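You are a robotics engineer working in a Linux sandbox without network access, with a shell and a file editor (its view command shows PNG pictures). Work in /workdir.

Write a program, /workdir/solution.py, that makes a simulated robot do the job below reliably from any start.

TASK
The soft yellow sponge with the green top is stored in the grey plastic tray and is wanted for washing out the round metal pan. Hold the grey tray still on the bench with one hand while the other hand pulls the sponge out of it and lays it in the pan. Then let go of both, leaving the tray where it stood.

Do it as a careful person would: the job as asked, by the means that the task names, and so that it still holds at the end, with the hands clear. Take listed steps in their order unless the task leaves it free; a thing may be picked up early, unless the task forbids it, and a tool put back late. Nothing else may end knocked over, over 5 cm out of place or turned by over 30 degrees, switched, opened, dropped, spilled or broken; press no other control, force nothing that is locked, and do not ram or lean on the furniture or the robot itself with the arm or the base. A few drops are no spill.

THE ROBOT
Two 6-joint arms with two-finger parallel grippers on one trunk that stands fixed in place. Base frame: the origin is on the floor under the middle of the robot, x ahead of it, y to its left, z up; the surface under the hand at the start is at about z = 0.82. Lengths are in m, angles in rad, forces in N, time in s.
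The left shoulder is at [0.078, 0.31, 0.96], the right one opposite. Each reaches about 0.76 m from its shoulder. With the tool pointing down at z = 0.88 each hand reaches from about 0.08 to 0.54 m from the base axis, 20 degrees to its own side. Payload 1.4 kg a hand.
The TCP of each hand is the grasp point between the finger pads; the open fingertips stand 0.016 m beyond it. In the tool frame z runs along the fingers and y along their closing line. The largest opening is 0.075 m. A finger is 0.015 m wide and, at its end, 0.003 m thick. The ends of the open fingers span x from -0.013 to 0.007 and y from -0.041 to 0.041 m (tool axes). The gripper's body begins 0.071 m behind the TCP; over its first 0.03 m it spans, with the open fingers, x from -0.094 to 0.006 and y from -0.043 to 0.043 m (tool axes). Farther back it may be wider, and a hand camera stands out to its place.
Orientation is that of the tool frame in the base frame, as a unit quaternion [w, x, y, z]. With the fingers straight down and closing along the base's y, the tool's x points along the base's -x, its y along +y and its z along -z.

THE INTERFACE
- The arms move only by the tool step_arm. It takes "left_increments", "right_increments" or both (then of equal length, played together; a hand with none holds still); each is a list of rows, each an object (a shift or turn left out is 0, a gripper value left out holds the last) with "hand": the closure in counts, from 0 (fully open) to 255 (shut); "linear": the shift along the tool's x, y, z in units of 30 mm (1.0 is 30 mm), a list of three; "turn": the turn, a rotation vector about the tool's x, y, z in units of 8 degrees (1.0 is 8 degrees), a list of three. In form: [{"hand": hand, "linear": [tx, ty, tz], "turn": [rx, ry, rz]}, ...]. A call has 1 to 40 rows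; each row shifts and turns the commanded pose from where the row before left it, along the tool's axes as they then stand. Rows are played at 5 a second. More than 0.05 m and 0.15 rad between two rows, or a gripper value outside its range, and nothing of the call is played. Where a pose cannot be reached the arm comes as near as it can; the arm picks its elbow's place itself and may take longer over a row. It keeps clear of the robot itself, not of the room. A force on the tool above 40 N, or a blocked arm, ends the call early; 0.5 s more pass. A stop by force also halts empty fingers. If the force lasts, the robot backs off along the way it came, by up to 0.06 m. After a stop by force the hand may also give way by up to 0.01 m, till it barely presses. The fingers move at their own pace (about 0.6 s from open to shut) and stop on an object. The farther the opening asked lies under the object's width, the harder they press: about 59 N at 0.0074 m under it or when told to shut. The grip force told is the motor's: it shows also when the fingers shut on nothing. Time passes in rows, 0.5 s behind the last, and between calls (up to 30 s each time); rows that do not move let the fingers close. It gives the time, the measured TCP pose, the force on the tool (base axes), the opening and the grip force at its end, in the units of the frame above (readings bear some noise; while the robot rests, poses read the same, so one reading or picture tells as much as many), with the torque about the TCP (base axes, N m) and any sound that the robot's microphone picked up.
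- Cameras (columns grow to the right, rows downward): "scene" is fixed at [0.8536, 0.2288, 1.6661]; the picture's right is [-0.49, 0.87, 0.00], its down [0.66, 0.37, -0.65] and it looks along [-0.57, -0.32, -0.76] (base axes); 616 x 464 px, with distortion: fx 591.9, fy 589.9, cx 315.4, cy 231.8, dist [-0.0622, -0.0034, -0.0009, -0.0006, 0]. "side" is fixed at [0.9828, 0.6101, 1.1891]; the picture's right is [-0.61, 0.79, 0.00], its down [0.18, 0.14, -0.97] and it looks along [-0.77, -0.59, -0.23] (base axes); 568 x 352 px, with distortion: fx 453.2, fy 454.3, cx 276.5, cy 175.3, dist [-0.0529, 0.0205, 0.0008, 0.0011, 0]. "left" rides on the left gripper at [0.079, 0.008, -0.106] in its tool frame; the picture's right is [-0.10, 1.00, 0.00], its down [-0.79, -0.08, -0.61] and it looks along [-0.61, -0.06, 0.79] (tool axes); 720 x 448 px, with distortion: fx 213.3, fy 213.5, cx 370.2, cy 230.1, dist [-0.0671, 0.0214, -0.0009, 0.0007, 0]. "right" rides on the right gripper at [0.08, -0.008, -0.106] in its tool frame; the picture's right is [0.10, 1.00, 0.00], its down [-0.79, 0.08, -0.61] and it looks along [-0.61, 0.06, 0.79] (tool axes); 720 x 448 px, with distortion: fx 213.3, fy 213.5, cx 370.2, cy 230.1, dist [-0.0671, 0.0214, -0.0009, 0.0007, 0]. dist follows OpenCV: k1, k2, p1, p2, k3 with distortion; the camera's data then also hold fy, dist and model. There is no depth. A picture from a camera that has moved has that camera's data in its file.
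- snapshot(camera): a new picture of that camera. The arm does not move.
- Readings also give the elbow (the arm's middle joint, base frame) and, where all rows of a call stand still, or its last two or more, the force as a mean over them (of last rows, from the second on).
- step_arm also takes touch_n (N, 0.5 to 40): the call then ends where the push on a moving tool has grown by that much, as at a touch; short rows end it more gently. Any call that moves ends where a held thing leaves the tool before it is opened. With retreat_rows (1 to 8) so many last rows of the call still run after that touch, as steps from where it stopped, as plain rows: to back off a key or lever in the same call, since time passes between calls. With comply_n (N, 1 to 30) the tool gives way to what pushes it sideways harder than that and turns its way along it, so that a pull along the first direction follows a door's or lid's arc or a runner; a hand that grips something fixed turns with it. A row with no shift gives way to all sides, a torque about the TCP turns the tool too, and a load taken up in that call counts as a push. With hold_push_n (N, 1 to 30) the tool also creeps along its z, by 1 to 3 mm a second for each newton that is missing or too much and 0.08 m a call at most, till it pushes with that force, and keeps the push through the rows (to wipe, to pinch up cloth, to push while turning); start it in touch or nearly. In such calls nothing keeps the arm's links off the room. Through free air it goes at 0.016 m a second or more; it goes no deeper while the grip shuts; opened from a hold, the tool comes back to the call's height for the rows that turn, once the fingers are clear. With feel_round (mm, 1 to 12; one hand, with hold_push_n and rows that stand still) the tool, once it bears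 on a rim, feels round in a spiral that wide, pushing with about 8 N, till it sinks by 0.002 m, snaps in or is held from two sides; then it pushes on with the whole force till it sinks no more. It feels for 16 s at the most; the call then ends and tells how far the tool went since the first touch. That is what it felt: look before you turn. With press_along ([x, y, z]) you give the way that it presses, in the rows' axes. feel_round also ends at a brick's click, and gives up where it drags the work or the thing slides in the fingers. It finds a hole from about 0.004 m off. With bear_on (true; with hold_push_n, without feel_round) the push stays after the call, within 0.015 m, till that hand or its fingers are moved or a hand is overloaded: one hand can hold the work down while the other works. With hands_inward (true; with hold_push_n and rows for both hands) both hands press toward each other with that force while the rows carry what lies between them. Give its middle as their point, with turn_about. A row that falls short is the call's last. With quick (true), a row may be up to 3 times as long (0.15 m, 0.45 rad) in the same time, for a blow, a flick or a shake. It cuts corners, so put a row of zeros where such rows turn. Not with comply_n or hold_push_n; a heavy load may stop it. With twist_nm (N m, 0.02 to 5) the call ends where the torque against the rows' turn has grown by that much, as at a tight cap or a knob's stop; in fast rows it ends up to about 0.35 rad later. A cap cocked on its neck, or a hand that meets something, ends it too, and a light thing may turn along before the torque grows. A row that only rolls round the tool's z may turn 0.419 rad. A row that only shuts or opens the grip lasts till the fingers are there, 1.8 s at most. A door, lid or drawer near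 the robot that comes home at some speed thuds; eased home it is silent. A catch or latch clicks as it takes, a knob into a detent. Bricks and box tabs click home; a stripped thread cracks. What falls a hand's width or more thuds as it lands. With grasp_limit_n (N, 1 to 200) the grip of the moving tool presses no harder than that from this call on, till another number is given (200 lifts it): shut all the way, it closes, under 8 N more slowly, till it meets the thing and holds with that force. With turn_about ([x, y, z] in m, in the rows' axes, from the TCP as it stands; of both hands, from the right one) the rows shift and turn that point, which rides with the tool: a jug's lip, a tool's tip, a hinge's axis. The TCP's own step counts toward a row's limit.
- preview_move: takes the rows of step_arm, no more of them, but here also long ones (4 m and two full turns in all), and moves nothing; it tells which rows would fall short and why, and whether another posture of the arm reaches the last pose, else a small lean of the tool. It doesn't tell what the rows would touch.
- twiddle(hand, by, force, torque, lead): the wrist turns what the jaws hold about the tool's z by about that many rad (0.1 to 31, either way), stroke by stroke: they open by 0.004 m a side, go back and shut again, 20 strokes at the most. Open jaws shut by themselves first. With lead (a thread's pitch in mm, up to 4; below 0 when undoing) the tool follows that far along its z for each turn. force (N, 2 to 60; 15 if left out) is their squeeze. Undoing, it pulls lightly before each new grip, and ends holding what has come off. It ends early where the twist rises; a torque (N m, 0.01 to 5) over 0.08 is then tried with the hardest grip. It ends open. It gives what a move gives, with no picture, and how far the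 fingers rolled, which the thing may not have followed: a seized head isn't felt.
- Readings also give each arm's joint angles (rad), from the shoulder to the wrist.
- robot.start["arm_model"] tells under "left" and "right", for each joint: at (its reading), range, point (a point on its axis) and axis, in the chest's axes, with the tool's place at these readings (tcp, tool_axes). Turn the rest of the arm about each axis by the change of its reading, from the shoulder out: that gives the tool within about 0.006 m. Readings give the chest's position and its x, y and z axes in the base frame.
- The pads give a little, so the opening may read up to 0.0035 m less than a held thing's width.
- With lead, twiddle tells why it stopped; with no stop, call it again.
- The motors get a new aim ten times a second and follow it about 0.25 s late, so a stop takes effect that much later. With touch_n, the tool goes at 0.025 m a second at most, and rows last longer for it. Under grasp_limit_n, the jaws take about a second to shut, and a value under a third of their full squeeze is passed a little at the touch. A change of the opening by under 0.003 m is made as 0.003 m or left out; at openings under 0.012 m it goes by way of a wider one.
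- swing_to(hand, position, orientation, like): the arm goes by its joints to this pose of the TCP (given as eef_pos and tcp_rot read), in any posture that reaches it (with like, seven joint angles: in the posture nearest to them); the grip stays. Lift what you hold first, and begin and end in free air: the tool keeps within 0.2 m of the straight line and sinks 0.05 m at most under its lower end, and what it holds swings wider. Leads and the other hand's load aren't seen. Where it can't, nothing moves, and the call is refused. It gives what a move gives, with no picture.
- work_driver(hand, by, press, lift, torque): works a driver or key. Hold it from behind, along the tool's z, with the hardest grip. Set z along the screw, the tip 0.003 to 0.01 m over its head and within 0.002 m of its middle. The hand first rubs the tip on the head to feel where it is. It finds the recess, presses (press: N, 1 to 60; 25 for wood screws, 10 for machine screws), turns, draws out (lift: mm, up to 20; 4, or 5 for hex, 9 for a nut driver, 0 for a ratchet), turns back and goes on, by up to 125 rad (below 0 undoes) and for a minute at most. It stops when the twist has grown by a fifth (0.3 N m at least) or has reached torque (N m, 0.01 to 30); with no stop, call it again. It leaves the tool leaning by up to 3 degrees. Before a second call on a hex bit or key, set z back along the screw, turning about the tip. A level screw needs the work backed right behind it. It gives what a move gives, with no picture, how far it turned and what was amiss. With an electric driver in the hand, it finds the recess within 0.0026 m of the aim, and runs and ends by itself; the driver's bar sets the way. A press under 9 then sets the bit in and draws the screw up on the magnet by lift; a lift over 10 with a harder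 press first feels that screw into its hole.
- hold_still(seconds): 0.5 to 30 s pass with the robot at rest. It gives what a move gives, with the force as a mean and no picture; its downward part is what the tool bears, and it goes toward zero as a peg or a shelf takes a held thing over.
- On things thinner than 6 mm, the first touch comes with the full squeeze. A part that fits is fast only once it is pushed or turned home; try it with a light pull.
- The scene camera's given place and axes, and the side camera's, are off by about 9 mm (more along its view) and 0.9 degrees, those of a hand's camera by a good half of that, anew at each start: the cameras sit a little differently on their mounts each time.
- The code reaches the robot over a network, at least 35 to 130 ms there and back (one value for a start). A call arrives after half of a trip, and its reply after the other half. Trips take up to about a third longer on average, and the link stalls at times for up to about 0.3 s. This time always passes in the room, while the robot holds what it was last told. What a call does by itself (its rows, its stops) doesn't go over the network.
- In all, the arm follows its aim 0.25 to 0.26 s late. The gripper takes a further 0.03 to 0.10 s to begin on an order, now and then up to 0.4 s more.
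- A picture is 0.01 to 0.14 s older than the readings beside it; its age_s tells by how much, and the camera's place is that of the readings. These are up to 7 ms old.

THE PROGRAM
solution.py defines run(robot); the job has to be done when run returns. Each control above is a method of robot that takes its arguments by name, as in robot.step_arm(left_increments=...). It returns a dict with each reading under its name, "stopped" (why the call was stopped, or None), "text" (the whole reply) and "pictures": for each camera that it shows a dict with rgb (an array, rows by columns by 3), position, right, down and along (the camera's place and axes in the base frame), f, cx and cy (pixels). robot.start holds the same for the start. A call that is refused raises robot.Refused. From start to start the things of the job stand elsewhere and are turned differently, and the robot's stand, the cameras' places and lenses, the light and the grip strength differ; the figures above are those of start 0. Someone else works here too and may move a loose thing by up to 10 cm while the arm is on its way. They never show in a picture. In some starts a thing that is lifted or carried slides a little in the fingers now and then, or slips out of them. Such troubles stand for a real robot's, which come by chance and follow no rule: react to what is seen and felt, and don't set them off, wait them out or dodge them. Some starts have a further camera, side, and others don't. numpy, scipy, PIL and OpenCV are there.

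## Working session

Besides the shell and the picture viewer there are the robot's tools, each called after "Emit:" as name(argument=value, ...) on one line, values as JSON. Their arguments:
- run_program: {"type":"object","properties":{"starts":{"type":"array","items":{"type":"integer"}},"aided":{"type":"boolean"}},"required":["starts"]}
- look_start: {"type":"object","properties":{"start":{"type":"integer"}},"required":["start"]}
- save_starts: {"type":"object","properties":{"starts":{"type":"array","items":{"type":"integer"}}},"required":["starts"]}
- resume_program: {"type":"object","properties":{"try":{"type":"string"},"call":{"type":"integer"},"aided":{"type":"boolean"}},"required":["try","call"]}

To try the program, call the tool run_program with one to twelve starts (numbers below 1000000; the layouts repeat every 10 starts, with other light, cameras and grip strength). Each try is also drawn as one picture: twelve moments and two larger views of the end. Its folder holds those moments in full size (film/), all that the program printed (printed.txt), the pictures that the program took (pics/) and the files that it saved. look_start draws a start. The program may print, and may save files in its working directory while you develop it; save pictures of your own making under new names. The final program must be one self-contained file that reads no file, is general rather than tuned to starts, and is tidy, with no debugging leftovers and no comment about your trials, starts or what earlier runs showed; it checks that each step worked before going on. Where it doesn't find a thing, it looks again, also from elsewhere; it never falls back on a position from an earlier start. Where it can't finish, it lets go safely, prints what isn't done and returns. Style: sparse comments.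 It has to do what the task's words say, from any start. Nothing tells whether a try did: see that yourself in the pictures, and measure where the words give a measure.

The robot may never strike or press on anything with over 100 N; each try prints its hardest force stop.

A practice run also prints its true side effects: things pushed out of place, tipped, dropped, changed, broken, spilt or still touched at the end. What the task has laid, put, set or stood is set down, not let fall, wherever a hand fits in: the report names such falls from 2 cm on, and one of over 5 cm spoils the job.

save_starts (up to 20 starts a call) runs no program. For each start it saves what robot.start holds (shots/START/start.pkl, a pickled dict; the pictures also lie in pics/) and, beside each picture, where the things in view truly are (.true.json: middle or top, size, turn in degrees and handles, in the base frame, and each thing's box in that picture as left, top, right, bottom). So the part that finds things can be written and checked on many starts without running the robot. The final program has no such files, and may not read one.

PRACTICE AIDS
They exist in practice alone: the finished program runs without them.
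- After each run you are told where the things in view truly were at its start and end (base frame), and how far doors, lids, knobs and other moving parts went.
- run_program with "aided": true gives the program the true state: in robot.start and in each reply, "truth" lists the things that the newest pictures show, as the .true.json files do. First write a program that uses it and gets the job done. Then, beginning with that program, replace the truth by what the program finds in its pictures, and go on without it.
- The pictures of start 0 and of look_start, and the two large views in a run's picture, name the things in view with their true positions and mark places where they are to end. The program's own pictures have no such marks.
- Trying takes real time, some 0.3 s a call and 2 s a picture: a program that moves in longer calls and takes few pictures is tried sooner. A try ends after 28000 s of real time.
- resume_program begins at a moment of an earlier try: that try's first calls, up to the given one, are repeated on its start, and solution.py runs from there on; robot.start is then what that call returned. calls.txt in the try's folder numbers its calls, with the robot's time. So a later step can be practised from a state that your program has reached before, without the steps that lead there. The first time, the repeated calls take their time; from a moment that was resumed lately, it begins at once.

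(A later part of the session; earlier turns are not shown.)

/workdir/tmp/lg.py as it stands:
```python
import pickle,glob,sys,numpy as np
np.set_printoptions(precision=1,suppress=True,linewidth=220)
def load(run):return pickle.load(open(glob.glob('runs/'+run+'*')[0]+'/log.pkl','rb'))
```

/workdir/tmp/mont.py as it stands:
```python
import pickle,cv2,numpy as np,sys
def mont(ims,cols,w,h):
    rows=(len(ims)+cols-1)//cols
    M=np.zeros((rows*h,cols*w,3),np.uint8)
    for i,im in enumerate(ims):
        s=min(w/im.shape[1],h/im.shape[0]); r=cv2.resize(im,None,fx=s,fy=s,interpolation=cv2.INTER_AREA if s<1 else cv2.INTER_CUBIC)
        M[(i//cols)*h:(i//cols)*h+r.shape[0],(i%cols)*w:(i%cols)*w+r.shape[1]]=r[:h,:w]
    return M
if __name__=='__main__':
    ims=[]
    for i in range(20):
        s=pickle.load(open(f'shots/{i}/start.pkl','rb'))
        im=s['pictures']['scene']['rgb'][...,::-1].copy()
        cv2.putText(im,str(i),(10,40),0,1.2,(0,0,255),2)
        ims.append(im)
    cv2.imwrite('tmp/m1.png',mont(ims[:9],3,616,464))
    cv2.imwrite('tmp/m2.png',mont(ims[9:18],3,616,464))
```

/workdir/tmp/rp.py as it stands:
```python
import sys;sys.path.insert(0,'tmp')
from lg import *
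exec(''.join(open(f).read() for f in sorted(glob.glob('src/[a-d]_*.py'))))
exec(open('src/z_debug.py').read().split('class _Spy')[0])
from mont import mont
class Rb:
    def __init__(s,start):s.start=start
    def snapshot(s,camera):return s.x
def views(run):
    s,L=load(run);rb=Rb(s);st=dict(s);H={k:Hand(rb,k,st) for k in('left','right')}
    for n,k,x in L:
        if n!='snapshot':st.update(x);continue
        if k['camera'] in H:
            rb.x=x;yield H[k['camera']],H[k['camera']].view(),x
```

View /workdir/runs/011_start18/film.png

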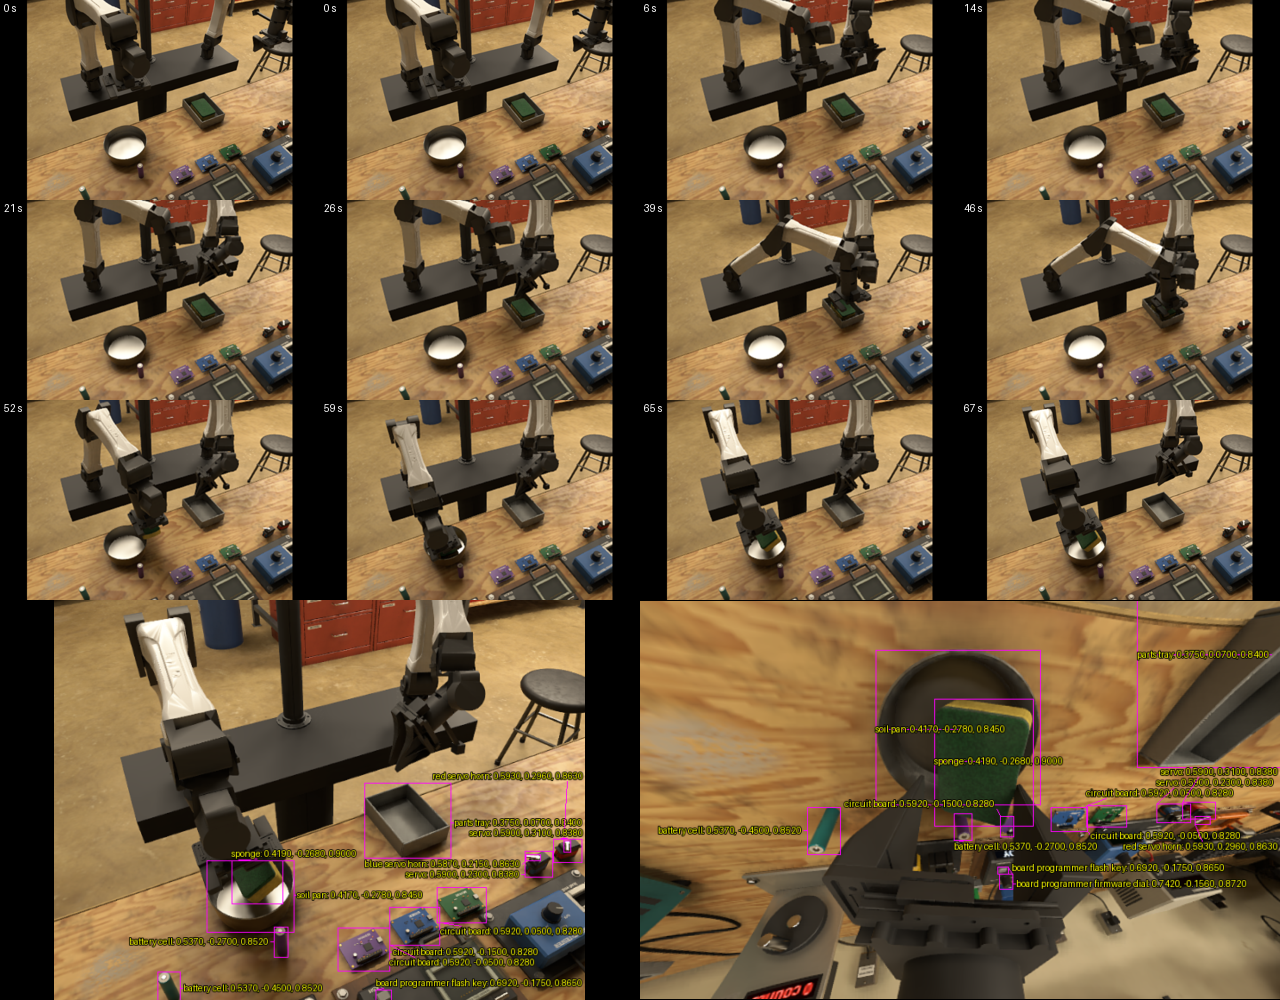

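```bash
cd /workdir && cat > tmp/y1.py <<'E'
exec(open('tmp/rp.py').read())
ims=[]
for run in ('011_start8','011_start9','011_start11','011_start14','011_start16','011_start18'):
    vs=list(views(run))
    for h,v,x in (vs[1],vs[-1]):
        r,g,b=np.log(v.rgb+10).transpose(2,0,1)
        warm=(r-b>np.percentile(r-b,65))&(r>np.percentile(r,55))
        gr,gb=g-r-np.median((g-r)[warm]),g-b-np.median((g-b)[warm])
        S=gr+0.6*gb
        c=(slice(0,260),slice(190,610))
        ims.append(np.clip(v.rgb[...,::-1],0,255).astype(np.uint8)[c])
        ims.append(cv2.applyColorMap(np.clip((S+0.1)/0.6*255,0,255).astype(np.uint8),cv2.COLORMAP_JET)[c])
cv2.imwrite('tmp/m1.png',mont(ims,4,420,260))
E
python tmp/y1.py
```

```text
(no output)
```

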